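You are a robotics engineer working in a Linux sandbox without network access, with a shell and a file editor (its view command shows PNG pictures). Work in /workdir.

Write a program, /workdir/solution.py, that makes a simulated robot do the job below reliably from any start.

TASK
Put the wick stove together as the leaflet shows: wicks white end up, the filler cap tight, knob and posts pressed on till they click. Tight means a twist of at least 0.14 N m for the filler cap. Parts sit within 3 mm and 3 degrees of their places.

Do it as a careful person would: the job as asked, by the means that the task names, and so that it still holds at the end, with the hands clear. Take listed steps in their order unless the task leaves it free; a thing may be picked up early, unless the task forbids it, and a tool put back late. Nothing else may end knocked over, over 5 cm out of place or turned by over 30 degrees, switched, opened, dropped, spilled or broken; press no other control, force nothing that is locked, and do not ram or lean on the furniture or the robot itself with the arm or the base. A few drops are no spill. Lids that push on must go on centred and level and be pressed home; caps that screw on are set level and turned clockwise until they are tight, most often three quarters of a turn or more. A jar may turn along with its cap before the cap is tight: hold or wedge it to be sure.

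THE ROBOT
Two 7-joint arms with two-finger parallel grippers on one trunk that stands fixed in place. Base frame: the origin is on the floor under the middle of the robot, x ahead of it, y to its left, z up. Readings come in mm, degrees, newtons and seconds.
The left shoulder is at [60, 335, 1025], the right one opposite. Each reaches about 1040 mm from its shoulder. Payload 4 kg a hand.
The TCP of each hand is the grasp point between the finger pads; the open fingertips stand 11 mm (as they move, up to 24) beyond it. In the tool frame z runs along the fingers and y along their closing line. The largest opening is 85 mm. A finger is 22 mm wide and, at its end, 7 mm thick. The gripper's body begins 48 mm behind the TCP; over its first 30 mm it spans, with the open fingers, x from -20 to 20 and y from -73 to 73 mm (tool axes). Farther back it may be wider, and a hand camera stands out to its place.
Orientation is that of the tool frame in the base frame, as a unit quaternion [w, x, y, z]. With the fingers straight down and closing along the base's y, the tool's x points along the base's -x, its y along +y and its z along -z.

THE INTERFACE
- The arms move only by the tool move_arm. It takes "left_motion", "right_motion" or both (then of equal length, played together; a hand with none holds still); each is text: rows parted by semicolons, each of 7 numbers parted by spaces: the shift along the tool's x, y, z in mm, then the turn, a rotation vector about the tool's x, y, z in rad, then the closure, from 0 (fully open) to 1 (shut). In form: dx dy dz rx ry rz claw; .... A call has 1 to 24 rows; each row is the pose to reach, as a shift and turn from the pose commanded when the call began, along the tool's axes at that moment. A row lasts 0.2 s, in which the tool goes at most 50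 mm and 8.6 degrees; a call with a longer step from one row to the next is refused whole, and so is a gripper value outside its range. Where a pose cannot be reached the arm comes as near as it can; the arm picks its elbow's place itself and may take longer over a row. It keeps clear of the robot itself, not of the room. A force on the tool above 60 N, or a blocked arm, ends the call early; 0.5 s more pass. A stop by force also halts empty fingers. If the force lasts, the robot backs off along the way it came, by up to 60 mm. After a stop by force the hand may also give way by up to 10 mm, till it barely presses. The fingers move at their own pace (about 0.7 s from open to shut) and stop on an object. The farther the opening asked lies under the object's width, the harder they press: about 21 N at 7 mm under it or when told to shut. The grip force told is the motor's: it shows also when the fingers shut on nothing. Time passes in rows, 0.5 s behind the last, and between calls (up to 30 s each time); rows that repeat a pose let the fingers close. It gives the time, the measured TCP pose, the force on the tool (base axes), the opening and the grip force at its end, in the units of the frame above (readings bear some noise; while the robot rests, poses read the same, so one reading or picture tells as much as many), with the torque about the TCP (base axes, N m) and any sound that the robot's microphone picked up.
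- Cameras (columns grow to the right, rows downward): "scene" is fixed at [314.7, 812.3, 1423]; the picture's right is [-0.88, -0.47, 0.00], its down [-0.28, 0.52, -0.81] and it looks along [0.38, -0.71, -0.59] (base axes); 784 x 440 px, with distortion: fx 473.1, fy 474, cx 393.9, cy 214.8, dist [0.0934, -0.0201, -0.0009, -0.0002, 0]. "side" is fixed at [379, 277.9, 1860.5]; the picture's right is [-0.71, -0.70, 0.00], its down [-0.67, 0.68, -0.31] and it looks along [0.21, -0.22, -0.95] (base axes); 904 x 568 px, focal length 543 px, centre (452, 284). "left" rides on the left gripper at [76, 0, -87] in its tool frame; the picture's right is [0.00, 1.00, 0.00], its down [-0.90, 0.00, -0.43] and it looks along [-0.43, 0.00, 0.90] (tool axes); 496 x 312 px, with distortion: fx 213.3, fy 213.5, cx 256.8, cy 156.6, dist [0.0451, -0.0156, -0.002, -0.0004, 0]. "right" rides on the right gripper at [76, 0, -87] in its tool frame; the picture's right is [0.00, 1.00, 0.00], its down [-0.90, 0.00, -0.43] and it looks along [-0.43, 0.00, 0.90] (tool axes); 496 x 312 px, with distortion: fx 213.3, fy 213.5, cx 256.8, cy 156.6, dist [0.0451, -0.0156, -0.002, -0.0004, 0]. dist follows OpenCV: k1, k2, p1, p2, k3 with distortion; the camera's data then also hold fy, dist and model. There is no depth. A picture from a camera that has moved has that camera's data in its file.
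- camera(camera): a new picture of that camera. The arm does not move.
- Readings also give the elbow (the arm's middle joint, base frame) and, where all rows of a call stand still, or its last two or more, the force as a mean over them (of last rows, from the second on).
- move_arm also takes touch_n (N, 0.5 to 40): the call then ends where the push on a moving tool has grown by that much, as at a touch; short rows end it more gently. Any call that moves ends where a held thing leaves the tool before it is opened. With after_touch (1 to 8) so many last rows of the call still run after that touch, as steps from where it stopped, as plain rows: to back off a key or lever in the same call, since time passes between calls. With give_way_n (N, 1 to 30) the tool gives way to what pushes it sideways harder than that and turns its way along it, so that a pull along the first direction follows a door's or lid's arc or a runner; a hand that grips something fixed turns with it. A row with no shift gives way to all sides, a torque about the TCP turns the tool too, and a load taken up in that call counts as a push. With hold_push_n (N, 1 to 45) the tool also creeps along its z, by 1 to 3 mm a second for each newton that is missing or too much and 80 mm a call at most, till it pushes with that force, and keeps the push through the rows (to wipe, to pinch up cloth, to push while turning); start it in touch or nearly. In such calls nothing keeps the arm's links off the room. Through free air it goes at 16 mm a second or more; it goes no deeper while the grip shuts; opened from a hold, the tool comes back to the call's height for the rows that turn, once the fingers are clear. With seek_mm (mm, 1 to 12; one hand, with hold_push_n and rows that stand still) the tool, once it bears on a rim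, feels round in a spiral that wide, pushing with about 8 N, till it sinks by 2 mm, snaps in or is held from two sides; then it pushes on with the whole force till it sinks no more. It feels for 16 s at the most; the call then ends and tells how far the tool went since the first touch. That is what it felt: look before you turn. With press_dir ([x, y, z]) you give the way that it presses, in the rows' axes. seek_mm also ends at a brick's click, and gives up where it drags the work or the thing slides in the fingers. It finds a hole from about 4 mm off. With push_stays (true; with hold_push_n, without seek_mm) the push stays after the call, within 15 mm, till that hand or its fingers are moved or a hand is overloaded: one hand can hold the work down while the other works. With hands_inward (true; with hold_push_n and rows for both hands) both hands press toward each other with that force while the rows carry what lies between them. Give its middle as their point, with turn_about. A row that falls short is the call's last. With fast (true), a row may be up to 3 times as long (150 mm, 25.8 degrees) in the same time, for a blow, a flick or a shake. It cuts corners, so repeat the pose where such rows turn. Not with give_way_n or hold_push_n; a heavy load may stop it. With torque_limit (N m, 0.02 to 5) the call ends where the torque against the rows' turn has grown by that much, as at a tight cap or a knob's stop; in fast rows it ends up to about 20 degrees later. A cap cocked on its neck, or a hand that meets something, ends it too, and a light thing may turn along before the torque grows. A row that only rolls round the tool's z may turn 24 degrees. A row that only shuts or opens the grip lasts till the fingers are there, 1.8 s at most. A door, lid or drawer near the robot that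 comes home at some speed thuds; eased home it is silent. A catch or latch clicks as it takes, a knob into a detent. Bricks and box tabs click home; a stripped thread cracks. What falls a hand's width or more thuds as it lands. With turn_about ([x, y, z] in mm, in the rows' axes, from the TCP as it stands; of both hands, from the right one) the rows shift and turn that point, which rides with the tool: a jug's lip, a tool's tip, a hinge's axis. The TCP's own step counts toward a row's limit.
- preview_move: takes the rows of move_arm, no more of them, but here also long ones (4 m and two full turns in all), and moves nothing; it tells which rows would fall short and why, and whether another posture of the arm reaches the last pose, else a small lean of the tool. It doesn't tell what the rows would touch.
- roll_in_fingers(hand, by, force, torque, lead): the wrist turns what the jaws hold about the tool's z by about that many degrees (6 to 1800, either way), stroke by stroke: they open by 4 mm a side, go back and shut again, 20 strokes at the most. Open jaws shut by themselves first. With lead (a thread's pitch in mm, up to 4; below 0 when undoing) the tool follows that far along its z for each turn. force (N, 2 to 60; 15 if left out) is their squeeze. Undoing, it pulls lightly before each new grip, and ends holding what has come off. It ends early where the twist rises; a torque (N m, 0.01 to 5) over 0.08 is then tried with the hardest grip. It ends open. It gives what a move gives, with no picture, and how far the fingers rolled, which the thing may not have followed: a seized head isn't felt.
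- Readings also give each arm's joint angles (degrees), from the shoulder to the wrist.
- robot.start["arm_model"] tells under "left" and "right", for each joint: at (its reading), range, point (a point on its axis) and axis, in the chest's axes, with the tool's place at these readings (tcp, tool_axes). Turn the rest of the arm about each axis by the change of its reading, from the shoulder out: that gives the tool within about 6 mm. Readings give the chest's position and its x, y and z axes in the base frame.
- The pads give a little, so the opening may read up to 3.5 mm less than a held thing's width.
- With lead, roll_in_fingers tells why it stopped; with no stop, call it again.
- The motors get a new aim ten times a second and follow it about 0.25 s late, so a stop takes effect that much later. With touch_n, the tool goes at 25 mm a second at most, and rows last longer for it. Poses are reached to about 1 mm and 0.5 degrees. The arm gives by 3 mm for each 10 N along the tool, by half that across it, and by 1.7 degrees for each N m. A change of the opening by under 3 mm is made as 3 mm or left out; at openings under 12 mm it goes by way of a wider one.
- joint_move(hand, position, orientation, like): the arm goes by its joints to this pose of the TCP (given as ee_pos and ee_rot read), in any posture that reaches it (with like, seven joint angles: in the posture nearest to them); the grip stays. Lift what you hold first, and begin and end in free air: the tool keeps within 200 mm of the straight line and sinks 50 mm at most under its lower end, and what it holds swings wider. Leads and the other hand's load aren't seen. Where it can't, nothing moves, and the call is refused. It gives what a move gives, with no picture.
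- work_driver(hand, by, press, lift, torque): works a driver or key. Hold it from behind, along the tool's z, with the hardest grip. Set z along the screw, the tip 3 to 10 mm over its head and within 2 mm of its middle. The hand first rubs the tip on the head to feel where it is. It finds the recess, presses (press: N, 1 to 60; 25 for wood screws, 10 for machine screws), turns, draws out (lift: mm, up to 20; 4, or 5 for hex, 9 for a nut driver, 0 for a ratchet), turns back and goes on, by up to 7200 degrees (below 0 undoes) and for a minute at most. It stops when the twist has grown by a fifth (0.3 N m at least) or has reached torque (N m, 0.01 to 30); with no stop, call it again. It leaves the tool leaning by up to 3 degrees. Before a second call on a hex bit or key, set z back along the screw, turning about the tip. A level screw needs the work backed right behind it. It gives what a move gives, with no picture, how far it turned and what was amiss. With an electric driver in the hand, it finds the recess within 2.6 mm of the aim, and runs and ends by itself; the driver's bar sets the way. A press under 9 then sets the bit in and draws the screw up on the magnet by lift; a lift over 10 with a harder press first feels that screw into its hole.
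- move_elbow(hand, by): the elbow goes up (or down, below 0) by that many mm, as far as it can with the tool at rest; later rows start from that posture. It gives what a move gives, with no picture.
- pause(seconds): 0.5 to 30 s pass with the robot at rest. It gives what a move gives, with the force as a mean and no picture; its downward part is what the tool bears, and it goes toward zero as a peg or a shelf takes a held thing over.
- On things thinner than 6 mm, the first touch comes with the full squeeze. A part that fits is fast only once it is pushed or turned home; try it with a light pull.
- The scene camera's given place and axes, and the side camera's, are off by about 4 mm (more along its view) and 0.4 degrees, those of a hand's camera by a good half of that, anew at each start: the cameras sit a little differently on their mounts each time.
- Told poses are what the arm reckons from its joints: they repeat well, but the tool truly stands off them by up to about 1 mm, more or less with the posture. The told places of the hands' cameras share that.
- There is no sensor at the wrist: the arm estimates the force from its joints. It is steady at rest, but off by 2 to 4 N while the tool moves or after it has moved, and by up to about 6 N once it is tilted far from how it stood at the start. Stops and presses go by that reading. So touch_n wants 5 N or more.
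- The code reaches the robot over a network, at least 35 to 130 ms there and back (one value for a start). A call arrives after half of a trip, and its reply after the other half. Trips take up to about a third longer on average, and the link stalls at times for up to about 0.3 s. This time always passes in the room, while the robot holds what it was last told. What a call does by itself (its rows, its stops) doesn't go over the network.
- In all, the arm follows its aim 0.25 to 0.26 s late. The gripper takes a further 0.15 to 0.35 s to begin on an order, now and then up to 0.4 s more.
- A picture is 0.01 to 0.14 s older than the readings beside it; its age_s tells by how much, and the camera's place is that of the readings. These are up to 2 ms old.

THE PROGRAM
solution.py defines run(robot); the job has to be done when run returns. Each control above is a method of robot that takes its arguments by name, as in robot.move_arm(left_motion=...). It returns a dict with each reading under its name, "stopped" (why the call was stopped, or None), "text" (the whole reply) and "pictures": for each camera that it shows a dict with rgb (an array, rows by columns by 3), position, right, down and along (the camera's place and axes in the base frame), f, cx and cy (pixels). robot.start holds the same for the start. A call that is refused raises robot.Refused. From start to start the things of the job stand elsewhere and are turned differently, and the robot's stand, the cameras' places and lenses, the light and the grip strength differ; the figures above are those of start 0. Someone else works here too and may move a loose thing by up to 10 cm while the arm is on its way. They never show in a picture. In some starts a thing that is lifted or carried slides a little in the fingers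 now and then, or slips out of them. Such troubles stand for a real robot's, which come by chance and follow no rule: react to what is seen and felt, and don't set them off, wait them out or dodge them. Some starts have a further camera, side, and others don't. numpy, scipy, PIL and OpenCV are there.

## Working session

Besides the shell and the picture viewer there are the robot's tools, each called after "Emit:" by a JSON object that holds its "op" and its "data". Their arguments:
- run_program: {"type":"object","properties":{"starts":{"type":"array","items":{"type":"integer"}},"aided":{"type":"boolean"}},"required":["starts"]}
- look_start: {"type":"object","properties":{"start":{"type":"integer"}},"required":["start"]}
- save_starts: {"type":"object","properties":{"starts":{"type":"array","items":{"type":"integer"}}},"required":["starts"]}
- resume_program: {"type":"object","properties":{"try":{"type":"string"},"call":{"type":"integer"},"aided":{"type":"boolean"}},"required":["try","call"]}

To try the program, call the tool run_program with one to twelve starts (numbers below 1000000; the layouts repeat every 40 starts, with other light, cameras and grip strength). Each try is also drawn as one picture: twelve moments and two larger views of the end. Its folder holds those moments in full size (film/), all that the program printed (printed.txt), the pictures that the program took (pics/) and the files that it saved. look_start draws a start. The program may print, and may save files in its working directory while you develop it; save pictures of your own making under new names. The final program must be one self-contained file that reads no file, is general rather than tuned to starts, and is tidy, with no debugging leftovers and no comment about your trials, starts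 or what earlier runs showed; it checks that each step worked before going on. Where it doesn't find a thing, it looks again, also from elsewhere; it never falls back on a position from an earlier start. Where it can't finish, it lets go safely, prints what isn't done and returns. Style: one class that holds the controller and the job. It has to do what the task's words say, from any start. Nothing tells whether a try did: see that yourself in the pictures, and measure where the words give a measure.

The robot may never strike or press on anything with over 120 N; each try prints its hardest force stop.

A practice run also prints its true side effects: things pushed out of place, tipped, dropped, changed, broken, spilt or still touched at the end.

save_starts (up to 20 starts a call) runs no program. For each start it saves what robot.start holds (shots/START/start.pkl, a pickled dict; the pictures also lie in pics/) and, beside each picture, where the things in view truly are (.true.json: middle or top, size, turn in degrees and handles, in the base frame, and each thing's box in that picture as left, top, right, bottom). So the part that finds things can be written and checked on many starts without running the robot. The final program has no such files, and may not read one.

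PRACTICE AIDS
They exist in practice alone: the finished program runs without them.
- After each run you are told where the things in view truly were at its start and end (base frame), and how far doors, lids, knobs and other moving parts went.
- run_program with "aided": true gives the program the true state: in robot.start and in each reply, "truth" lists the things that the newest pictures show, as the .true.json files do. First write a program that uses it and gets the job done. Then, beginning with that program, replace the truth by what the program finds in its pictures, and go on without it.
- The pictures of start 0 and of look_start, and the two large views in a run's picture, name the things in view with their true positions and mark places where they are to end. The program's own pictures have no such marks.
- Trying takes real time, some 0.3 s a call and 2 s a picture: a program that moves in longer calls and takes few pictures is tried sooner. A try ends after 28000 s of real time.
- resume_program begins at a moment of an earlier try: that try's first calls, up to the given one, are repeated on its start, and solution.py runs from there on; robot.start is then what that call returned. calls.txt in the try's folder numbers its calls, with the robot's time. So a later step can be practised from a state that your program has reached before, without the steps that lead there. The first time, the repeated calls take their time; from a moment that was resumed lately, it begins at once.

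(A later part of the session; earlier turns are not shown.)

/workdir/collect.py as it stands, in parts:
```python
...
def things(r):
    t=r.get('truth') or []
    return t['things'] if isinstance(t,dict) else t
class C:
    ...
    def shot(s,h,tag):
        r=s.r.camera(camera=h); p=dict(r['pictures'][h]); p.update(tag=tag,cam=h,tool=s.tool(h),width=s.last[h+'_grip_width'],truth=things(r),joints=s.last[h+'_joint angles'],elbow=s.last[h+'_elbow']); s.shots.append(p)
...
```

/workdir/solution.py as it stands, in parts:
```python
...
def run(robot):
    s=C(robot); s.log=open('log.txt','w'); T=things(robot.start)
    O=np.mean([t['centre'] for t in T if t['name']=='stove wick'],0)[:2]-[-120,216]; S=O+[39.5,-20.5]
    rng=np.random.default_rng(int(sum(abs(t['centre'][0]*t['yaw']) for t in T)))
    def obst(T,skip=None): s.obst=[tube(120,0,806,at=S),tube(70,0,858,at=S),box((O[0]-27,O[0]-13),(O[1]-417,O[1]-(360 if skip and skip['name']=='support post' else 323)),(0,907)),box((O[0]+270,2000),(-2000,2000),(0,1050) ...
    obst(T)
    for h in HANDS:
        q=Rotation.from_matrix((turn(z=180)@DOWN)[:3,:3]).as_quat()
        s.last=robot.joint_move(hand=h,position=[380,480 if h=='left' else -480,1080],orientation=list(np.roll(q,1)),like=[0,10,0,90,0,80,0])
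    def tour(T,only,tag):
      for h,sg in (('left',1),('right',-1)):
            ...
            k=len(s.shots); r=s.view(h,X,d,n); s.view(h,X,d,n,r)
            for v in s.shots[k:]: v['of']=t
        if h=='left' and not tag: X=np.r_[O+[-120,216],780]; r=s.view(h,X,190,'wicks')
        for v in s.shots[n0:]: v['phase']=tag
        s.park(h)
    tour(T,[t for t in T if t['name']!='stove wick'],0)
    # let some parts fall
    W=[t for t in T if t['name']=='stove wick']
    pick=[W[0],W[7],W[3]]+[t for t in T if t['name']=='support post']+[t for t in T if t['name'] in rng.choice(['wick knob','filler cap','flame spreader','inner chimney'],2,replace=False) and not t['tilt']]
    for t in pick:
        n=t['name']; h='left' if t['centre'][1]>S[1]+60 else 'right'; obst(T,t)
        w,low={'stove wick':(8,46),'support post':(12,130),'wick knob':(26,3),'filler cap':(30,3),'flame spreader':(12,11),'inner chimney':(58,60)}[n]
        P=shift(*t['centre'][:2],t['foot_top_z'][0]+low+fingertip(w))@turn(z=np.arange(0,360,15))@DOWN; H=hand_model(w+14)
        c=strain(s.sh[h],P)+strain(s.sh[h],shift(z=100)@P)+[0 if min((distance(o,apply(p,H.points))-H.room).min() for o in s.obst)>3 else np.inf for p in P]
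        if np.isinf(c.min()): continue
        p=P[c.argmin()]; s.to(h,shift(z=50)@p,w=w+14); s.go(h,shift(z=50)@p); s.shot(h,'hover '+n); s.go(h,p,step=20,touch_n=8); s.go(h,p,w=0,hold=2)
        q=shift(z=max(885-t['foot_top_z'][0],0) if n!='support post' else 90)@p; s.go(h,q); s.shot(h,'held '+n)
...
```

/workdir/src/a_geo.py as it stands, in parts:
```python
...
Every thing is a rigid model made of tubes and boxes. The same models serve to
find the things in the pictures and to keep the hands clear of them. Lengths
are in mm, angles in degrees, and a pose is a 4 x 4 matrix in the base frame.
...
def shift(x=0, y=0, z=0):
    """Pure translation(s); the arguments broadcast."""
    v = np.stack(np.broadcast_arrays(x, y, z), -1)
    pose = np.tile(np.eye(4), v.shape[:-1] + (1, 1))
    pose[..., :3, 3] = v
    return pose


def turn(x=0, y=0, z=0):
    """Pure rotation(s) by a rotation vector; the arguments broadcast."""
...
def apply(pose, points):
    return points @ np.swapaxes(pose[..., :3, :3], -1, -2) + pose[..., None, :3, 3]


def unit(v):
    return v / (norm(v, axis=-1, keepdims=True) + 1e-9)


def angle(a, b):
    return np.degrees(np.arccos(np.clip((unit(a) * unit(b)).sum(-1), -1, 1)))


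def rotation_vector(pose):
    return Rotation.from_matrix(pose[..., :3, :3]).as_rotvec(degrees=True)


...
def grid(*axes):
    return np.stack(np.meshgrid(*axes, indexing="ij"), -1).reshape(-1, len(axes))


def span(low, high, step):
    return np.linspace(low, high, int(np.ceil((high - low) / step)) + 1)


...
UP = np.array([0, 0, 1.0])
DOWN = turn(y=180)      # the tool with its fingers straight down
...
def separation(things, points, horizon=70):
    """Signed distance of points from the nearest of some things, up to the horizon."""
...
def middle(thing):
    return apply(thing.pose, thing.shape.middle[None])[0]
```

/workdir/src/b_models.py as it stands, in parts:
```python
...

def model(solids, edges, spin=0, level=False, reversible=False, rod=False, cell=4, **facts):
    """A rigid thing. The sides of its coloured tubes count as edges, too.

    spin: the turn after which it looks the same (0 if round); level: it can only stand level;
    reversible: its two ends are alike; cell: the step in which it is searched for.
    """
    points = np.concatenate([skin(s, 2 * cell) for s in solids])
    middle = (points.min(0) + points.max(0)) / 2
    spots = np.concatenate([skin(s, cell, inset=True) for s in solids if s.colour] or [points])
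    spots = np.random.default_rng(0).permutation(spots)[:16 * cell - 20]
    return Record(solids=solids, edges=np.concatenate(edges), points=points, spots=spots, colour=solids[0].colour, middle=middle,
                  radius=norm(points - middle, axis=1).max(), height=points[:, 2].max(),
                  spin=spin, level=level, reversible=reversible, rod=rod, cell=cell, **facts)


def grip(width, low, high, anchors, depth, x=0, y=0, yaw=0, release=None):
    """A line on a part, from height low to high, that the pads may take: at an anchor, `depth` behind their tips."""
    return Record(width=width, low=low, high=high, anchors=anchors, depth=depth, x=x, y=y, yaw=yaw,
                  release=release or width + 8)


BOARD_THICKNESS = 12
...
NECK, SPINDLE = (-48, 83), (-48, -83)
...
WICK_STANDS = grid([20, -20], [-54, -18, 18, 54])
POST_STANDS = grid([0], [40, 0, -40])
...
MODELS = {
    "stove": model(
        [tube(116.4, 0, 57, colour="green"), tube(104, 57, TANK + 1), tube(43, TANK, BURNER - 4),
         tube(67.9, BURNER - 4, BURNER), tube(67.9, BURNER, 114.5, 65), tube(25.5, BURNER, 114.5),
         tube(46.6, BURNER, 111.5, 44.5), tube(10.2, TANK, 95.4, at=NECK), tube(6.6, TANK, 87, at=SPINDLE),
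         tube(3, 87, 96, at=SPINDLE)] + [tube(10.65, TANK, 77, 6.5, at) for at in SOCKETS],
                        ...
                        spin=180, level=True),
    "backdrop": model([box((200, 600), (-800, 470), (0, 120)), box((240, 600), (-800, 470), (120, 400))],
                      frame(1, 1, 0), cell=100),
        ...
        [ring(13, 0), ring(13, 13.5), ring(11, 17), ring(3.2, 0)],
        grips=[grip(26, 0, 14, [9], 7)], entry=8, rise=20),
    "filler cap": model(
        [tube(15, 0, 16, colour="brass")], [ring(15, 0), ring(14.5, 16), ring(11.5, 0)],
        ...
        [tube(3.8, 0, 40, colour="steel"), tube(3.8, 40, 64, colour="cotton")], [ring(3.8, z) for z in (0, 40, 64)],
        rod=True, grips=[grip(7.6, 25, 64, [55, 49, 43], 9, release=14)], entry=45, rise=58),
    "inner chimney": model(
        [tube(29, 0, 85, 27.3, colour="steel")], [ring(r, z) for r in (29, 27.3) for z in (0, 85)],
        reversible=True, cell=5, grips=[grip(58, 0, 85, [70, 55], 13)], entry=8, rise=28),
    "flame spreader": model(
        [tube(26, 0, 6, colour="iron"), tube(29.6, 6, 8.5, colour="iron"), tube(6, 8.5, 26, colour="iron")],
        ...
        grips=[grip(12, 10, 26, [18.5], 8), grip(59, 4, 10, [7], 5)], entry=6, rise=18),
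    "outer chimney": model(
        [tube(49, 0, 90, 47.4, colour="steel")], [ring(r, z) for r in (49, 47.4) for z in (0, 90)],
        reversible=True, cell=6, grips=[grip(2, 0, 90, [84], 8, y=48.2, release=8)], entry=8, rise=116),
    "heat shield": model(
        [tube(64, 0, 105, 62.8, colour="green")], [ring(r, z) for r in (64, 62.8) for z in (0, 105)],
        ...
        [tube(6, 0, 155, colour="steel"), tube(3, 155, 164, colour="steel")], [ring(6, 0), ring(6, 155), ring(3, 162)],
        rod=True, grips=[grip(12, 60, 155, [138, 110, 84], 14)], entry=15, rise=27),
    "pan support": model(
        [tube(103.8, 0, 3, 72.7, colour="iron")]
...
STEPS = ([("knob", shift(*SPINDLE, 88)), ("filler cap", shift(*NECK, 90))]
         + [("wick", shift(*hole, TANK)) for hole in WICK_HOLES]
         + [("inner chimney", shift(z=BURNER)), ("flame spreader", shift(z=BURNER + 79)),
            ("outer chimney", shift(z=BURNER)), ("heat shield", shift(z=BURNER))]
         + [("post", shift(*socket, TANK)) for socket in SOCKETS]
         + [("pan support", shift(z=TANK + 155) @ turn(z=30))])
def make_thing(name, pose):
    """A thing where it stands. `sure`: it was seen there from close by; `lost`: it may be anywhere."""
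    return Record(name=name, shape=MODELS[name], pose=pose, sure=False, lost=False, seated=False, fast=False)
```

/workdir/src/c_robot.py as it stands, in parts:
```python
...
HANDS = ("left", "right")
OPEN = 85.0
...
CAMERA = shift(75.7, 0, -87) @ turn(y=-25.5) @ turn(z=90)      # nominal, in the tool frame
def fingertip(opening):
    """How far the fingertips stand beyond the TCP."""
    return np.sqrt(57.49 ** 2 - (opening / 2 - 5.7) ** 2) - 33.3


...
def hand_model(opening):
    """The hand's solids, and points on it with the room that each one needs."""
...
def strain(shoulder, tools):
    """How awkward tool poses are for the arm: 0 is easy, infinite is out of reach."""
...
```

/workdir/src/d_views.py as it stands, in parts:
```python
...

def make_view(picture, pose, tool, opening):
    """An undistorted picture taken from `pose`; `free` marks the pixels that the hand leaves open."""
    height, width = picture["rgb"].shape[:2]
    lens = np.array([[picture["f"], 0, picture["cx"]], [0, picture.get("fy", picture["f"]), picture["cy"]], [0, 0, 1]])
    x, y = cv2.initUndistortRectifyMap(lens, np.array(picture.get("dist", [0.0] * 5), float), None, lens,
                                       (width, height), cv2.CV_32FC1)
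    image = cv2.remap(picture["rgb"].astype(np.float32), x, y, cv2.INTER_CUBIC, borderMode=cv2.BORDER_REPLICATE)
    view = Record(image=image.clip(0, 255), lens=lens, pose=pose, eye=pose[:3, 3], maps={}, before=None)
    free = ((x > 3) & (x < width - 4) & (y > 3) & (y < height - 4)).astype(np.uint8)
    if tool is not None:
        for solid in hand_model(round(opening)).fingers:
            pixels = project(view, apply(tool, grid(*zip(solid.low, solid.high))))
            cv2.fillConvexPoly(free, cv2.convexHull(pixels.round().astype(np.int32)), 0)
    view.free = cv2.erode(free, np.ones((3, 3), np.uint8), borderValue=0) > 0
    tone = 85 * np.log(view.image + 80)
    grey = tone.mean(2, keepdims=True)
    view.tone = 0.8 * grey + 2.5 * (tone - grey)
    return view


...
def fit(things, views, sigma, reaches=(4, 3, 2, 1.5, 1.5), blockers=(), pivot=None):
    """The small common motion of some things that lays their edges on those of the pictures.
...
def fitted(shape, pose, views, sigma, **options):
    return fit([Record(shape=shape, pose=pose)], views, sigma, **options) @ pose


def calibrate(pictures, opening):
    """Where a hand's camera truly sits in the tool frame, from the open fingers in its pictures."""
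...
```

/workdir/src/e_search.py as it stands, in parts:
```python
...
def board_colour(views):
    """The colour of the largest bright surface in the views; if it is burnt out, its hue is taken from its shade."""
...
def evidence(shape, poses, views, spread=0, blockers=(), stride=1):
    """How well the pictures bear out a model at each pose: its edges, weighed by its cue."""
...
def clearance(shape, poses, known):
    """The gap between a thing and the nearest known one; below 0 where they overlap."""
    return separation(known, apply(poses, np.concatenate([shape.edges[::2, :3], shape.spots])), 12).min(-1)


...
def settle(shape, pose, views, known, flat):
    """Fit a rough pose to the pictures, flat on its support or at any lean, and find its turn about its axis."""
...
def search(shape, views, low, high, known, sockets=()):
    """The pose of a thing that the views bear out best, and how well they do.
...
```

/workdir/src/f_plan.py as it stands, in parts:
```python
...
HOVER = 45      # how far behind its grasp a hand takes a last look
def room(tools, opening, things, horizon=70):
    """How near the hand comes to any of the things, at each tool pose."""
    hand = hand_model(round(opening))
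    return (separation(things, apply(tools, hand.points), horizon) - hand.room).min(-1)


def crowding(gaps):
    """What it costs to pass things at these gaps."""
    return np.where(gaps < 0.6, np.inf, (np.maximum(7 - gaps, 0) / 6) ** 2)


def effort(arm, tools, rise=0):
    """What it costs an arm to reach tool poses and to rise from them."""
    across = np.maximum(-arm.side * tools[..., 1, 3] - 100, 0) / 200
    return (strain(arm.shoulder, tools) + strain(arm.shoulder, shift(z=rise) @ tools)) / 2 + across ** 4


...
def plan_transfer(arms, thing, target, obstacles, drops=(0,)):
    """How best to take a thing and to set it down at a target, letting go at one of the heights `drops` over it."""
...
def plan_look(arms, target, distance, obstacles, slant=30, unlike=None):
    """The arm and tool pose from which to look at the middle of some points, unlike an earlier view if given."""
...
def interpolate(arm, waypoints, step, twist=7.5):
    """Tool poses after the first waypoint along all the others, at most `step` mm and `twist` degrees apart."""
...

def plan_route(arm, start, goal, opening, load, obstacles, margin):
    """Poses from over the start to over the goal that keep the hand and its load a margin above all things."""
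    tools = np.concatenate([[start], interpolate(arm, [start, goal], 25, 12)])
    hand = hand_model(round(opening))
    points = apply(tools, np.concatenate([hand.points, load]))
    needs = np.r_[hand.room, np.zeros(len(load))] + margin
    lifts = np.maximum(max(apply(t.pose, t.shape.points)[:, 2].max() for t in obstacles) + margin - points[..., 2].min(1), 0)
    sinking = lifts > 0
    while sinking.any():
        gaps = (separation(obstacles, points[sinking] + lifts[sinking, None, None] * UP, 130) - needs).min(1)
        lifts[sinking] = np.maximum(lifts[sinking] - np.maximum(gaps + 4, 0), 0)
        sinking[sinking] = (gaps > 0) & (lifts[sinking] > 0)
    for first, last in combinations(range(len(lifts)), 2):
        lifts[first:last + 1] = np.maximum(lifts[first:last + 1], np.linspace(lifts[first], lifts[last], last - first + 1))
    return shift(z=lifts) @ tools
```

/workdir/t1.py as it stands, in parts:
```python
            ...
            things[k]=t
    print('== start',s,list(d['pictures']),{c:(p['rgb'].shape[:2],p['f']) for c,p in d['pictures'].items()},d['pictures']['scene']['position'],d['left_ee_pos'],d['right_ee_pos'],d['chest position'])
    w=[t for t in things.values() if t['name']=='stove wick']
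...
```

View /workdir/v/a.png

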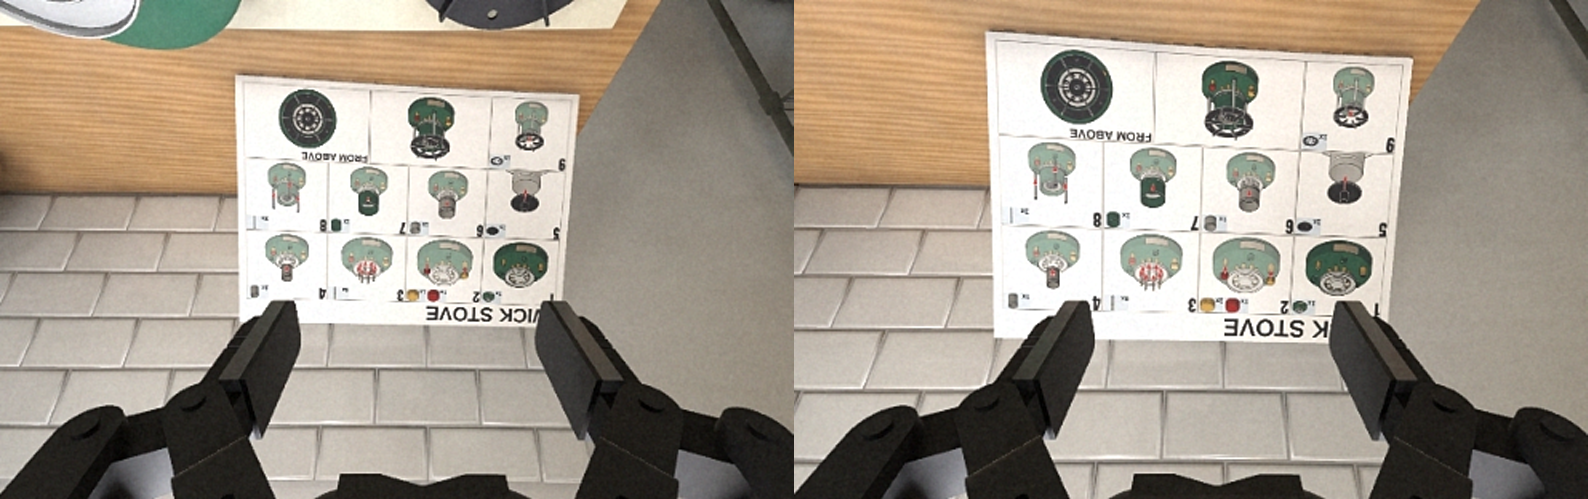

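```bash
cd /workdir; df -h . | tail -1; python - <<'E'
import re
s=open('src/f_plan.py').read()
i=s.index('def plan_route')
s=s[:i]+'''def plan_route(arm, start, goal, opening, load, obstacles, floor, margin):
    """Poses from over the start to over the goal that keep hand and load a margin off all things and over the floor."""
    hand = hand_model(round(opening))
    body, needs = np.concatenate([hand.points, load]), np.r_[hand.room, np.zeros(len(load))] + margin
    ceiling = max(map(top, obstacles))

    def lifted(*detour):
        tools = np.concatenate([[start], interpolate(arm, [start, *detour, goal], 25, 12)])
        points = apply(tools, body)
        lowest = (points[..., 2] - needs).min(1)
        least = np.maximum(floor - lowest, 0)
        lifts = np.maximum(ceiling - lowest, least)
        sinking = lifts > least
        while sinking.any():
            gaps = (separation(obstacles, points[sinking] + lifts[sinking, None, None] * UP, 130) - needs).min(1)
            lifts[sinking] = np.maximum(lifts[sinking] - np.maximum(gaps + 4, 0), least[sinking])
            sinking[sinking] = (gaps > 0) & (lifts[sinking] > least[sinking])
        for first, last in combinations(range(len(lifts)), 2):
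            between = slice(first, last + 1)
            lifts[between] = np.maximum(lifts[between], np.linspace(lifts[first], lifts[last], last - first + 1))
        return shift(z=lifts) @ tools

    routes = [lifted()]
    if len(load) and routes[0][:, 2, 3].max() > routes[0][[0, -1], 2, 3].max() + 30:
        direct, aside = interpolate(arm, [start, goal], 25), unit(np.cross(UP, goal[:3, 3] - start[:3, 3]))
        routes += [lifted(shift(*(off * aside)) @ direct[round(part * (len(direct) - 1))])
                   for part, off in product((0.4, 0.8, 1), (-160, -100, 100, 160))]
    return min(routes, key=lambda tools: tools[:, 2, 3].max() + 2 * len(tools)
               + 40 * np.minimum(strain(arm.shoulder, tools), 5).max())
'''
open('src/f_plan.py','w').write(s)
s=open('src/a_geo.py').read()
s+='''

def top(thing):
    return apply(thing.pose, thing.shape.points)[:, 2].max()
'''
open('src/a_geo.py','w').write(s)
s=open('src/d_views.py').read()
s=s.replace('''def make_view(''','''def camera_pose(picture):
    return np.r_[np.column_stack([picture[key] for key in ("right", "down", "along", "position")]), [[0, 0, 0, 1]]]


def make_view(''',1)
open('src/d_views.py','w').write(s)
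s=open('src/b_models.py').read()
s=s.replace("sure=False, lost=False, seated=False, fast=False)","views=[], sure=False, lost=False, seated=False, fast=False,\n                  decoys=[])")
open('src/b_models.py','w').write(s)
E
cat > src/g_job.py <<'E'


# ------------------------------------------------------------------ the job

class Trouble(Exception):
    """Something went otherwise than planned."""


class StoveAssembly:
    """The controller of both arms, and the job that it does."""

    ATTEMPTS = 7
    FOUND = 0.18        # the least evidence for a thing in close views
    PRESENT = 0.12      # the least evidence for a thing where it is expected
    TOUCH = 7           # N
    CLICK = 28          # N
    TIGHT = 0.2         # N m

    def __init__(self, robot):
        self.robot, self.reading = robot, robot.start
        chest = np.array(robot.start["chest position"])
        self.arms = [Record(name=name, side=side, shoulder=chest + [60, 335 * side, 0], parked=False, opening=OPEN,
                            load=None, mount=CAMERA, white=None) for name, side in zip(HANDS, (1, -1))]
        self.things, self.stove, self.backdrop = [], None, None
        self.steps = [Record(name=name, seat=seat, done=False) for name, seat in STEPS]
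        self.outlooks, self.reference, self.stands = [], [], []

    # -------------------------------------------------------------- the steps

    def run(self):
        try:
            self.take_stock()
            for name in dict.fromkeys(step.name for step in self.steps):
                if MODELS[name].rod:
                    self.reference = self.survey()
                for step in self.open_steps(name):
                    self.complete(step)
        except (Trouble, self.robot.Refused) as trouble:
            print(f"Stopped: {trouble}.")
        self.withdraw()
        left = [step.name for step in self.steps if not step.done]
        print("Not done: " + ", ".join(left) + "." if left else "The stove is put together.")

    def open_steps(self, name):
        return [step for step in self.steps if step.name == name and not step.done]

    def complete(self, step):
        """Work at one step until it is seen to be done, finding the part anew after each trouble."""
        for _ in range(self.ATTEMPTS):
            part = min((thing for thing in self.loose() if thing.name == step.name),
                       key=lambda thing: (thing.sure, norm(middle(thing) - middle(self.stove))))
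            try:
                self.bring(part, step)
                self.secure(part)
            except Trouble as trouble:
                print(f"{part.name}: {trouble}.")
                self.empty_hands()
                part.sure, part.lost = False, True
            if step.done:
                return
        raise Trouble(f"the {step.name} could not be fitted")

    def bring(self, part, step):
        """Get a part onto its seat, laying it down in between if it can't be turned upright in one go."""
        if not part.sure:
            self.locate(part)
        if self.step_of(part):
            return
        seat, drops = self.stove.pose @ step.seat, part.shape.drops
        plan = self.plan(part, seat, drops)
        if not plan:
            self.lay_aside(part, seat)
            self.locate(part)
            plan = self.plan(part, seat, drops)
        if not plan:
            raise Trouble("there is no way to take it")
        self.pick(part, plan)
        self.insert(plan.arm, plan)
        if part.shape.clicks:
            part.fast = self.press(plan.arm)
        self.release(plan.arm)
        self.confirm(part, plan.arm)

    def secure(self, part):
        """Finish the step of a part that is on its seat."""
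        step = self.step_of(part)
        if not step:
            raise Trouble("it doesn't sit on its seat")
        if part.name == "filler cap":
            self.tighten(part)
        elif part.shape.clicks and not part.fast:
            self.press_from_above(part)
        part.seated = step.done = True

    def step_of(self, part):
        """The open step on whose seat a part is."""
        for step in self.open_steps(part.name):
            if misfit(part.shape, part.pose, self.stove.pose @ step.seat) < 1:
                return step
        return None

    # -------------------------------------------------------------- what stands where

    def loose(self):
        return [thing for thing in self.things if thing.name in dict(STEPS) and not thing.seated]

    def others(self, part=None):
        return [thing for thing in self.things if thing is not part and not thing.lost]

    def region(self, centre, reach, height=0):
        """The corners of a space to search: round a centre, from the table up to a height over the board."""
        level = self.stove.pose[2, 3]
        return np.r_[centre[:2] - reach, level - BOARD_THICKNESS], np.r_[centre[:2] + reach, level + height]

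    def take_stock(self):
        """Find the stove, the two blocks with their wicks and posts, and the other parts."""
        rough = self.find_stove()
        self.place_stove(rough)
        spots = [(-70, 380), (50, 250), (-70, 90)]
        for arm in self.arms:
            for x, y in spots:
                target = rough[None, :3, 3] + [x, arm.side * y, 0]
                self.outlooks.append(self.outlook([arm], target, 410, 10))
        views = self.survey()
        shape = MODELS["stove"]
        self.place_stove(settle(shape, rough, views, [], True))
        burner = apply(self.stove.pose, shape.edges[:, :3])
        for arm in self.arms[::-1]:
            views.append(self.look_from(*self.outlook([arm], burner, 270, 25)))
        self.place_stove(settle(shape, self.stove.pose, views, [], True))
        for rod, stands in (("wick", WICK_STANDS), ("post", POST_STANDS)):
            low, high = self.region(middle(self.stove) - [45, 0, 0], np.array([165, 420]))
            pose, _ = search(MODELS[f"{rod} block"], views, low, high, self.things)
            block = make_thing(f"{rod} block", pose)
            rods = [make_thing(rod, pose @ shift(*stand)) for stand in stands]
            self.things += [block] + rods
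            close = self.look_closely(rods)
            motion = fit([block] + rods, close, [4, 4, 0.5, 0.01, 0.01, 3], blockers=self.things)
            for thing in [block] + rods:
                thing.pose, thing.sure = motion @ thing.pose, True
            self.stands += [make_thing(rod, thing.pose) for thing in rods]
        for name in ("heat shield", "pan support", "outer chimney", "inner chimney", "flame spreader", "filler cap", "knob"):
            low, high = self.region(middle(self.stove) - [30, 65, 0], np.array([220, 535]))
            self.things.append(make_thing(name, search(MODELS[name], views, low, high, self.things)[0]))

    def find_stove(self):
        """A rough pose of the stove from the first pictures or, failing that, from new ones."""
        pictures = self.robot.start["pictures"]
        for arm in self.arms:
            self.rest(arm)
        for x in (450, 600, None):
            views = [make_view(pictures[name], camera_pose(pictures[name]), tool, OPEN) for name, tool in
                     [("scene", None)] + [(hand, camera_pose(pictures[hand]) @ inv(CAMERA)) for hand in HANDS]]
            for view in views:
                view.white = board_colour([view])
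            pose, score = search(MODELS["stove"], views, [400, -350, 690], [950, 350, 790], [])
            if score > 0.15:
                return pose
            if x:
                for arm in self.arms:
                    self.rest(arm, shift(x, 200 * arm.side, 1100) @ turn(y=-20) @ turn(z=180) @ DOWN)
                pictures = {name: self.robot.camera(camera=name)["pictures"][name] for name in ("scene", *HANDS)}
                for arm in self.arms:
                    self.rest(arm)
        raise Trouble("the stove is nowhere to be seen")

    def place_stove(self, pose):
        board = shift(*pose[:3, 3])
        self.stove, self.backdrop = make_thing("stove", pose), make_thing("backdrop", board)
        self.things = [self.stove, make_thing("bench", board)]

    def locate(self, part):
        """Find a part from close by; a lost one is first looked for in the holes near it, then all round."""
        shape, wide = part.shape, []
        seats = [self.stove.pose @ step.seat for step in self.open_steps(part.name)]
        if part.lost:
            if shape.rod and self.find_in_holes(part, seats):
                return
            wide = self.survey()
            self.update_others(part, wide)
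            low, high = self.region(middle(part), 130 + 110 * len(part.decoys), top(self.stove) - self.stove.pose[2, 3])
            limits = self.region(middle(self.stove) - [0, 65, 0], np.array([280, 600]), np.inf)
            part.pose, _ = search(shape, wide, np.maximum(low, limits[0]), np.minimum(high, limits[1]),
                                  self.others(part) + part.decoys, seats)
            part.lost = False
        part.views = self.look_closely([part])
        height = max(0, middle(part)[2] - self.stove.pose[2, 3] + 10) if wide else 0
        pose, score = search(shape, part.views + wide * shape.rod, *self.region(middle(part), 30 if shape.rod else 60, height),
                             self.others(part), seats)
        if score < self.FOUND:
            part.decoys += [make_thing(part.name, part.pose)] * bool(wide)
            raise Trouble("it isn't where it seemed to be")
        part.pose, part.sure, part.decoys = pose, True, []

    def find_in_holes(self, rod, seats):
        """Whether a lost rod stands in one of the empty holes near where it was last."""
        holes = [make_thing(rod.name, pose) for pose in seats] + [hole for hole in self.stands if hole.name == rod.name]
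        holes = [hole for hole in holes if norm((middle(hole) - middle(rod))[:2]) < 45
                 and clearance(rod.shape, hole.pose, [thing for thing in self.others(rod) if thing.name == rod.name]) > 0]
        if not holes:
            return False
        views, known = self.look_closely(holes), self.others(rod)
        poses = [fitted(rod.shape, hole.pose, views, [1, 1, 0.5, 1.5, 1.5, 0.1], blockers=known) for hole in holes]
        scores = [evidence(rod.shape, pose, views, 0, known) for pose in poses]
        if max(scores) > self.FOUND:
            rod.pose, rod.views, rod.sure, rod.lost = poses[np.argmax(scores)], views, True, False
        return rod.sure

    def update_others(self, part, views):
        """Follow the loose parts that somebody has moved."""
        for thing in self.loose():
            if thing is not part and not thing.shape.rod:
                known = self.others(thing)
                pose, score = search(thing.shape, views, *self.region(middle(thing), 110), known)
                if score > 1.5 * evidence(thing.shape, thing.pose, views, 0, known):
                    thing.pose, thing.sure = pose, False

    # -------------------------------------------------------------- looking

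    def outlook(self, arms, target, distance, slant=30, unlike=None):
        for extra in (0, 60, 140):
            found = plan_look(arms, target, distance + extra, self.others() + [self.backdrop], slant, unlike)
            if found:
                return found
        raise Trouble("it is out of the hands' sight")

    def survey(self):
        """Views of the whole bench, always from the same places. The first ones also calibrate the cameras."""
        shots = []
        for arm, tool in self.outlooks:
            self.travel(arm, tool, OPEN)
            shots.append(self.shoot(arm))
        for arm in self.arms:
            if arm.white is None:
                own = [shot for shot in shots if shot.arm is arm]
                arm.mount = calibrate([shot.picture for shot in own], own[0].opening)
                arm.white = board_colour([self.develop(shot) for shot in own])
        views = [self.develop(shot) for shot in shots]
        for view, old in zip(views, self.reference):
            view.before = old, self.stove.pose[2, 3] + 28
        return views

    def look_closely(self, things):
        """Two views of some things from different sides."""
        points = np.concatenate([apply(thing.pose, thing.shape.spots) for thing in things])
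        views = []
        for _ in range(2):
            views.append(self.look_from(*self.outlook(self.arms, points, 175 + 0.4 * np.ptp(points, axis=0).max(),
                                                      unlike=views[0] if views else None)))
        return views

    def look_from(self, arm, tool):
        self.travel(arm, tool, OPEN)
        return self.look(arm)

    def look(self, arm):
        return self.develop(self.shoot(arm))

    def shoot(self, arm):
        picture = self.robot.camera(camera=arm.name)["pictures"][arm.name]
        tool = camera_pose(picture) @ inv(CAMERA)
        tool[:3, 3] = self.tool(arm)[:3, 3]
        return Record(arm=arm, picture=picture, tool=tool, opening=self.width(arm))

    @staticmethod
    def develop(shot):
        view = make_view(shot.picture, shot.tool @ shot.arm.mount, shot.tool, shot.opening)
        view.white = shot.arm.white
        return view

    def register(self, view):
        """The small motion that takes the stove as it is known to the stove as one view shows it."""
        guides = [self.stove] + [thing for thing in self.things if thing.seated]
        return fit(guides, [view], [1.2, 1.2, 0.4, 0.1, 0.1, 0.3], blockers=self.others())

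    def sight(self, arm):
        """See how the load sits in the fingers and, as `register` does, where the stove stands."""
        view, tool, load = self.look(arm), self.tool(arm), arm.load
        pads = tool @ shift(z=fingertip(load.grip.width) - load.grip.depth)
        load.part.pose = fitted(load.part.shape, tool @ load.hold, [view], [1, 0.2, 0.7, 0.5, 2, 0.5],
                                reaches=(6, 4, 3, 2, 1.5, 1.5), blockers=self.others(load.part), pivot=pads)
        load.hold = inv(tool) @ load.part.pose
        return self.register(view)

    def confirm(self, part, arm):
        """See where a part that was just let go has come to rest."""
        view, known = self.look(arm), self.others(part)
        motion = self.register(view)
        pose = fitted(part.shape, motion @ part.pose, [view], [1, 1, 1, 1, 1, 0.5], blockers=known)
        part.pose, part.views = inv(motion) @ pose, [view]
        if evidence(part.shape, pose, [view], 0, known) < self.PRESENT:
            raise Trouble("it can't be seen on its seat")

    # -------------------------------------------------------------- handling parts

    def plan(self, part, target, drops=(0,)):
        known = self.others(part)
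        return (plan_transfer(self.arms, part, target, known + [self.backdrop], drops)
                or plan_transfer(self.arms, part, target, known, drops))

    def pick(self, part, plan):
        """Take a last look at a part from just behind the grasp, then take it."""
        arm, shape, known = plan.arm, part.shape, self.others(part)
        self.travel(arm, plan.pose @ plan.grasp @ shift(z=-HOVER), plan.opening)
        view = self.look(arm)
        sigma = [1.5, 1.5, 0.5, 1, 1, 1] if abs(plan.pose[2, 2]) > 0.995 else [1.5, 1.5, 1.5, 2, 2, 2]
        part.pose = fitted(shape, plan.pose, [view] + part.views, sigma, blockers=known)
        if evidence(shape, part.pose, [view], 0, known) < self.PRESENT:
            raise Trouble("it is no longer in its place")
        grasp = part.pose @ plan.grasp
        self.go(arm, grasp @ shift(z=-HOVER + 10))
        if self.go(arm, grasp, 4, self.TOUCH) and norm((self.tool(arm) - grasp)[:3, 3]) > 2.5:
            self.go(arm, grasp @ shift(z=-HOVER))
            raise Trouble("the fingers met something on their way")
        x, _, z = (inv(self.tool(arm)) @ grasp)[:3, 3]
        self.set_fingers(arm, 0)
        if not self.holds(arm, plan.grip):
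            self.set_fingers(arm, max(plan.opening, self.width(arm) + 6))
            self.go(arm, grasp @ shift(z=-HOVER))
            raise Trouble("the fingers missed it")
        arm.load = Record(part=part, grip=plan.grip, hold=shift(x, 0, z) @ inv(plan.grasp), home=self.tool(arm))

    def holds(self, arm, grip):
        return self.width(arm) > 1 and abs(self.width(arm) - grip.width) < 3.5

    @staticmethod
    def carrying(arm, pose, height=0):
        """The tool pose that has the load at a height over a pose."""
        return shift(z=height) @ pose @ inv(arm.load.hold)

    def insert(self, arm, plan):
        """Line the load up over its seat by sight, and lower it by feel."""
        part, goal = arm.load.part, plan.goal
        near = part.shape.entry + 6
        self.travel(arm, self.carrying(arm, goal, part.shape.rise))
        for _ in range(3):
            for _ in range(3):
                self.go(arm, self.carrying(arm, goal, near), 4, self.TOUCH)
                goal = self.sight(arm) @ plan.goal
                if misfit(part.shape, part.pose, shift(z=near) @ goal) < 0.4:
                    break
            self.go(arm, self.carrying(arm, goal, near - 2))
            self.go(arm, self.carrying(arm, goal, plan.drop or -6), 1.3, self.TOUCH)
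            if self.height_over(arm, goal) > plan.drop + 3:
                self.seek(arm)
            if self.height_over(arm, goal) < plan.drop + 3:
                part.pose = plan.goal
                return
        raise Trouble("it doesn't go onto its seat")

    def height_over(self, arm, goal):
        return (self.tool(arm) @ arm.load.hold - goal)[2, 3]

    def seek(self, arm):
        """Feel round for the hole with a load that has met its rim."""
        down = -self.tool(arm)[2, :3]
        self.call(arm, np.eye(4)[None], hold_push_n=9, seek_mm=3, press_dir=down.round(3).tolist())

    def press(self, arm):
        """Push straight down from a light touch; tells whether that gave a click."""
        pose = arm.load and arm.load.part.pose
        self.go(arm, shift(z=-10) @ self.tool(arm), 1, self.CLICK - self.TOUCH)
        if arm.load:
            arm.load.part.pose = pose
        return "snap" in self.reading["text"]

    def release(self, arm):
        """Take the push off the load, let go of it and draw back."""
        load, arm.load = arm.load, None
        push = self.reading[f"{arm.name}_contact_force"][2]
        if push > 5:
            self.go(arm, shift(z=0.25 * (push - 3)) @ self.tool(arm))
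        self.set_fingers(arm, load.grip.release)
        self.go(arm, self.tool(arm) @ shift(z=-HOVER), 10)

    def lay_aside(self, part, seat):
        """Set a part down on a free spot of the board, turned so that it can be taken to its seat from there."""
        shape, known = part.shape, self.others(part)
        spots = self.stove.pose[:3, 3] + grid(span(-185, 60, 20), span(-390, 390, 20), [0])
        gaps = separation(known[:1] + known[2:], spots + 15 * UP, shape.radius + 70)
        spot = spots[np.argmax(gaps - norm(spots - [520, 0, spots[0, 2]], axis=1) / 20)]
        options = []
        for rotation in [np.eye(4)] + list(turn(z=np.arange(0, 360, 45)) @ turn(y=90)):
            points = apply(rotation, shape.points - shape.middle)
            pose = shift(*spot - points[:, 2].min() * UP) @ rotation @ shift(*-shape.middle)
            first = self.plan(part, pose)
            second = first and plan_transfer(self.arms, make_thing(part.name, pose), seat, known, shape.drops)
            if second:
                options.append((first.cost + second.cost, first))
        if not options:
            raise Trouble("there is no way to take it")
        plan = min(options, key=lambda option: option[0])[1]
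        self.pick(part, plan)
        self.set_down(plan.arm, self.carrying(plan.arm, plan.goal))

    def set_down(self, arm, tool):
        self.travel(arm, shift(z=15) @ tool)
        self.go(arm, shift(z=-4) @ tool, 1.3, self.TOUCH)
        self.release(arm)

    def upright_tool(self, part, height, opening, stroke=0):
        """The arm and upright tool pose that suit best to work on a part, with the fingertips at a height on it."""
        centre = shift(*apply(part.pose, height * UP[None])[0])
        tools = centre @ turn(z=np.arange(0, 360, 5)) @ DOWN @ shift(z=-fingertip(opening))
        swept = tools[:, None] @ turn(z=span(0, stroke, 30))
        gaps = room(swept, opening + 10, self.others(part)).min(1)
        costs = [effort(arm, swept, HOVER).max(1) + crowding(gaps) - gaps / 10 + 0.3 * arm.parked for arm in self.arms]
        which, index = np.unravel_index(np.argmin(costs), np.shape(costs))
        if np.isinf(costs[which][index]):
            raise Trouble("it is out of reach")
        return self.arms[which], tools[index]

    def press_from_above(self, part):
        """Press a part home with the fingertips on its shoulder."""
        pin = 6 * part.shape.rod
        arm, tool = self.upright_tool(part, part.shape.clicks + 3, pin)
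        self.travel(arm, shift(z=HOVER) @ tool, pin and 24)
        self.go(arm, tool, 4, self.TOUCH)
        self.set_fingers(arm, 0)
        self.go(arm, shift(z=-9) @ tool, 1.3, self.TOUCH)
        part.fast = self.press(arm)
        self.go(arm, shift(z=8) @ tool)
        self.set_fingers(arm, pin and 24)
        self.go(arm, shift(z=HOVER) @ tool)
        if not part.fast:
            raise Trouble("it doesn't click")

    def tighten(self, cap):
        """Screw the cap down in short strokes, which keep the fingers off the burner, till it twice stands the twist."""
        seat = self.stove.pose @ shift(*NECK, 90)
        cap.pose = seat
        arm, tool = self.upright_tool(cap, -2, 30, 65)
        self.travel(arm, shift(z=HOVER) @ tool, 42)
        tool = self.register(self.look(arm)) @ tool
        self.go(arm, shift(z=HOVER - 10) @ tool)
        if self.go(arm, tool, 4, self.TOUCH):
            raise Trouble("the fingers met something on their way")
        stops = 0
        for _ in range(32):
            self.reading = self.robot.roll_in_fingers(hand=arm.name, by=60, force=20, torque=self.TIGHT, lead=2)
            stops = stops + 1 if self.reading["stopped"] else 0
            self.set_fingers(arm, 39)
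            self.go(arm, tool)
            if stops == 3:
                break
        self.go(arm, shift(z=HOVER) @ tool)
        if stops < 3:
            raise Trouble("it doesn't come tight")
        cap.pose = shift(z=-6) @ seat
        self.confirm(cap, arm)

    def empty_hands(self):
        """Set back whatever a hand still holds."""
        for arm in self.arms:
            if arm.load:
                try:
                    self.set_down(arm, arm.load.home)
                except Trouble:
                    if arm.load:
                        self.release(arm)

    def withdraw(self):
        try:
            self.empty_hands()
            for arm in self.arms:
                self.park(arm)
        except (Trouble, self.robot.Refused) as trouble:
            print(f"A hand is not clear: {trouble}.")

    # -------------------------------------------------------------- moving

    def tool(self, arm):
        pose = shift(*self.reading[f"{arm.name}_ee_pos"])
        pose[:3, :3] = Rotation.from_quat(np.roll(self.reading[f"{arm.name}_ee_rot"], -1)).as_matrix()
        return pose

    def width(self, arm):
        return self.reading[f"{arm.name}_grip_width"]

    def call(self, arm, steps, **options):
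        """One call of move_arm, with steps from where the tool is. Notices when the load is gone."""
        rows = np.c_[steps[:, :3, 3], np.radians(rotation_vector(steps)), np.full(len(steps), 1 - arm.opening / OPEN)]
        text = "; ".join(" ".join(f"{value:.4f}" for value in row) for row in rows)
        self.reading = self.robot.move_arm(**{f"{arm.name}_motion": text}, **options)
        arm.parked, stopped = False, self.reading["stopped"] or ""
        if arm.load:
            arm.load.part.pose = self.tool(arm) @ arm.load.hold
            if "left the tool" in stopped or not self.holds(arm, arm.load.grip):
                arm.load = None
                raise Trouble("it slipped out of the fingers")
        return stopped

    def follow(self, arm, tools, touch=None):
        """Pass through tool poses and come to rest. Tells whether a touch of that many N ended the move."""
        for first in range(0, len(tools), 23):
            part = tools[first:first + 23]
            stopped = self.call(arm, inv(self.tool(arm)) @ np.r_[part, part[-1:]], **({"touch_n": touch} if touch else {}))
            if touch and "as much as was asked" in stopped:
                return True
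            if stopped or norm((self.tool(arm) - part[-1])[:3, 3]) > 12:
                raise Trouble("the arm didn't get there")
        return False

    def go(self, arm, goal, step=35, touch=None):
        return self.follow(arm, interpolate(arm, [self.tool(arm), goal], step), touch)

    def set_fingers(self, arm, opening):
        arm.opening = opening
        self.call(arm, np.array([np.eye(4)] * 2))

    def travel(self, arm, goal, opening=None):
        """Rise, cross over everything, and come down with care. Loose parts may have been moved to anywhere."""
        for other in self.arms:
            if other is not arm:
                self.park(other)
        load = arm.load
        opening = self.width(arm) if opening is None else opening
        known = self.others(load and load.part)
        floor = max([top(thing) for thing in self.loose() if not thing.shape.rod and thing in known]
                    + [self.stove.pose[2, 3] + (0 if load else 170)])
        points = apply(load.hold, load.part.shape.points) if load else np.zeros((0, 3))
        route = plan_route(arm, self.tool(arm), goal, max(opening, self.width(arm)), points, known, floor, 16 if load else 30)
        if route[0, 2, 3] > self.tool(arm)[2, 3] + 1:
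            self.go(arm, route[0], 20 if load else 35)
        arm.opening = arm.opening if load else opening
        self.follow(arm, interpolate(arm, [self.tool(arm), *route[1:]], 35))
        if route[-1, 2, 3] > goal[2, 3] + 1 and self.go(arm, goal, 20, 10):
            raise Trouble("the hand met something on its way")

    @staticmethod
    def resting_pose(arm):
        return shift(380, 480 * arm.side, 1080) @ turn(z=180) @ DOWN

    def park(self, arm):
        if not arm.parked:
            self.travel(arm, self.resting_pose(arm), OPEN)
            self.rest(arm)

    def rest(self, arm, tool=None):
        """Go by the joints, through free air, to a posture with the elbow up and the wrist unwound."""
        arm.parked, tool = tool is None, self.resting_pose(arm) if tool is None else tool
        orientation = np.roll(Rotation.from_matrix(tool[:3, :3]).as_quat(), 1)
        self.reading = self.robot.joint_move(hand=arm.name, position=tool[:3, 3].tolist(), orientation=orientation.tolist(),
                                             like=[0, 10, 0, 90, 0, 80, 0])


def run(robot):
    StoveAssembly(robot).run()
E
python - <<'E'
s=open('/workdir/src/b_models.py').read()
s=s.replace("rod=False, cell=4, **facts):","rod=False, cell=4, clicks=0, drops=(0,), **facts):")
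s=s.replace("rod=rod, cell=cell, **facts)","rod=rod, cell=cell, clicks=clicks, drops=drops,\n                  **facts)")
s=s.replace("entry=8, rise=20),\n    \"filler","entry=8, rise=20, clicks=17),\n    \"filler")
s=s.replace("entry=45, rise=58)","entry=45, rise=58, drops=(10, 18, 26))")
s=s.replace("entry=15, rise=27)","entry=15, rise=27, clicks=155)")
s+='''

def misfit(shape, pose, seat):
    """How far a part is off a seat, in units of what is allowed: 3 mm and 3 degrees."""
    error = inv(seat) @ pose
    lean = angle(error[:3, 2] * (np.sign(error[2, 2]) if shape.reversible else 1), UP)
    twist = np.degrees(np.arctan2(error[1, 0], error[0, 0])) if shape.spin else 0
    twist = abs((twist + shape.spin / 2) % (shape.spin or 1) - shape.spin / 2)
    return max(norm(apply(error, shape.middle[None])[0] - shape.middle), lean, twist) / 3
'''
open('/workdir/src/b_models.py','w').write(s)
E
grep -n "thing in known" src/g_job.py
```

```text
/dev/vda        252G  2.6G   79G   4% /
519:        floor = max([top(thing) for thing in self.loose() if not thing.shape.rod and thing in known]
```

```bash
cd /workdir; python - <<'E'
s=open('src/g_job.py').read()
old=s[s.index("        floor = max([top(thing) for thing in self.loose()"):s.index("        points = apply(load.hold, load.part.shape.points)")]
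s=s.replace(old,'''        floor = max([top(thing) for thing in self.loose() if not (thing.shape.rod or thing.lost)]
                    + [self.stove.pose[2, 3] + thing.shape.height * thing.lost for thing in self.things])
''')
open('src/g_job.py','w').write(s)
E
cat > h_dev.py <<'E'


# ================================================================== development wrapper
import pickle, time, traceback
np.set_printoptions(precision=1, suppress=True, linewidth=250)
_N = {'stove wick': 'wick', 'wick knob': 'knob', 'support post': 'post'}
def _truth(r):
    t = r.get('truth') or []
    return t['things'] if isinstance(t, dict) else t
class _Proxy:
    def __init__(s, robot, dev): s._r, s._d, s.start, s.Refused, s.n = robot, dev, robot.start, robot.Refused, 0
    def __getattr__(s, name):
        def f(**k):
            s.n += 1
            try: r = getattr(s._r, name)(**k)
            except s.Refused as e: s._d.note('REFUSED', name, e); raise
            if name == 'camera': s._d.truth = _truth(r); s._d.npic += 1; return r
            h = k.get('hand') or ('left' if 'left_motion' in k else 'right')
            extra = [l[:170].replace('the force on the tool changed by as much as was asked', 'TOUCH').split('; the commanded')[0] for l in r['text'].split('\n') if not l.startswith(('t:', 'left_', 'right_', 'chest'))]
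            s._d.calls.write(f"{s.n} t{r['t']} {name[:5]} {h[0]} n{k.get(h+'_motion','').count(';')+1} {({a:b for a,b in k.items() if 'motion' not in a and a not in ('hand','position','orientation','like')} or '')} p{r[h+'_ee_pos']} F{r[h+'_contact_force']} w{r[h+'_grip_width']} f{r[h+'_finger_force']} J{np.round(r[h+'_joint angles']).astype(int).tolist()} {extra or ''}\n")
            odd = [e for e in extra if 'TOUCH' not in e and not e.startswith(('fingers rolled', 'strokes'))]
            if odd: s._d.note('   !', odd)
            return r
        return f
class Dev(StoveAssembly):
    def __init__(s, robot):
        s.log, s.calls, s.truth, s.npic, s.rec, s.stack = open('log.txt', 'w', 1), open('moves.txt', 'w', 1), [], 0, [], []
        super().__init__(_Proxy(robot, s))
    def note(s, *a):
        print(f"{s.robot.n}/{s.npic}", *a, file=s.log); print('#', *a, file=s.calls)
    def err(s, t):
        c = [u for u in s.truth if _N.get(u['name'], u['name']) == t.name]
        if not c: return ''
        P = apply(t.pose, t.shape.points); m = (P.min(0) + P.max(0)) / 2; u = min(c, key=lambda u: norm(m - u['centre']))
        return f"err{m-u['centre']} T{angle(t.pose[:3,2],UP):.0f}/{u['tilt']}"
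    def state(s): return [(t.name, t.pose, t.seated, t.lost) for t in s.things]
    def shoot(s, arm):
        sh = super().shoot(arm); L = arm.load
        s.rec.append(dict(k=s.npic, why=tuple(s.stack), hand=arm.name, tool=sh.tool, opening=sh.opening, things=s.state(), truth=s.truth, load=L and (L.part.name, L.hold, L.grip), part=getattr(s, 'cur', None) and [t is s.cur for t in s.things].index(True)))
        return sh
def _wrap(name, after):
    def f(s, *a, **k):
        s.stack.append(name); t0 = time.process_time()
        if name in ('bring',): s.cur = a[0]
        try: r = getattr(StoveAssembly, name)(s, *a, **k)
        except Trouble as e:
            if not getattr(e, 'told', 0): s.note('TROUBLE', '>'.join(s.stack), e, _last); e.told = 1
            raise
        finally: s.stack.pop()
        m = after and after(s, r, *a)
        if m: s.note(' ' * len(s.stack) + name, m + (f' cpu{time.process_time()-t0:.0f}' if time.process_time() - t0 > 6 else ''))
        return r
    setattr(Dev, name, f)
_last = {}
def _spy(name):
    g = globals()[name]
    def f(*a, **k):
        r = g(*a, **k)
        if name == 'search': _last['search'] = round(float(r[1]), 2)
        elif np.ndim(r) == 0: _last['ev'] = round(float(r), 2)
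        return r
    globals()[name] = f
_spy('search'); _spy('evidence')
def _m(M, at): return f"{apply(M,at[None])[0]-at}r{rotation_vector(M)}"
_wrap('take_stock', lambda s, r: f"S{s.stove.pose[:3,3]} yaw{rotation_vector(s.stove.pose)[2]:.1f} " + ' '.join(f"{t.name[:6]}{middle(t)-s.stove.pose[:3,3]}" for t in s.things[2:] if not t.shape.rod))
_wrap('locate', lambda s, r, p: f"{p.name} {middle(p)-s.stove.pose[:3,3]} T{angle(p.pose[:3,2],UP):.0f} {_last} {s.err(p)}")
_wrap('plan', lambda s, p, t, *a: 'lay_aside' not in s.stack and (f"{t.name} none" if not p else f"{t.name} {p.arm.name} c{p.cost:.1f} w{p.grip.width}/{p.opening} pitch{angle(p.grasp[:3,2],-UP):.0f} at{p.grasp[:3,3]} drop{p.drop}"))
_wrap('pick', lambda s, r, p, pl: f"ev{_last['ev']} moved{(p.pose-pl.pose)[:3,3]} w{s.width(pl.arm)} f{s.reading[pl.arm.name+'_finger_force']} {s.err(p)}")
def _sight(s, arm):
    h = arm.load.hold; s.stack.append('sight'); M = StoveAssembly.sight(s, arm); s.stack.pop(); p = arm.load.part
    s.note(f"   sight hold{_m(arm.load.hold@inv(h),h[:3,3])} stove{_m(M,p.pose[:3,3])} {s.err(p)}"); return M
Dev.sight = _sight
def _ho(s, arm, goal):
    r = StoveAssembly.height_over(s, arm, goal); _last['h'] = round(r, 1); return r
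Dev.height_over = _ho
_wrap('insert', lambda s, r, arm, pl: f"h{_last['h']} F{s.reading[arm.name+'_contact_force']}")
_wrap('seek', lambda s, r, arm: f"from h{_last['h']}")
_wrap('press', lambda s, r, arm: f"{r} F{s.reading[arm.name+'_contact_force']}")
_wrap('confirm', lambda s, r, p, arm: f"ev{_last['ev']} misfit{min(misfit(p.shape,p.pose,s.stove.pose@st.seat) for st in s.open_steps(p.name)):.2f} {s.err(p)}")
_wrap('find_in_holes', lambda s, r, *a: f"{r} {_last}")
for _n in ('survey', 'bring', 'secure', 'look_closely', 'travel', 'park', 'release', 'empty_hands', 'update_others'): _wrap(_n, None)
for _n in ('tighten', 'press_from_above', 'lay_aside'): _wrap(_n, lambda s, r, *a: 'done')
def run(robot):
    s = Dev(robot); t0 = time.time()
    try: s.run()
    except Exception: s.note(traceback.format_exc()); print(traceback.format_exc()[-600:])
    s.note(f"END t{s.reading['t']} real{time.time()-t0:.0f} cpu{time.process_time():.0f}")
    pickle.dump(dict(rec=s.rec, mount={a.name: a.mount for a in s.arms}, white={a.name: a.white for a in s.arms}, things=s.state()), open('rec.pkl', 'wb'))
E
cat > build.sh <<'E'
#!/bin/sh
cd /workdir
if [ "$1" = final ]; then cat src/*.py > solution.py; else cat src/*.py h_dev.py > solution.py; fi
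python -c "import ast;ast.parse(open('solution.py').read())" && wc -l solution.py
E
chmod +x build.sh; ./build.sh; python -m pyflakes solution.py 2>&1 | head
```

```text
1520 solution.py
python3.13: No module named pyflakes
```

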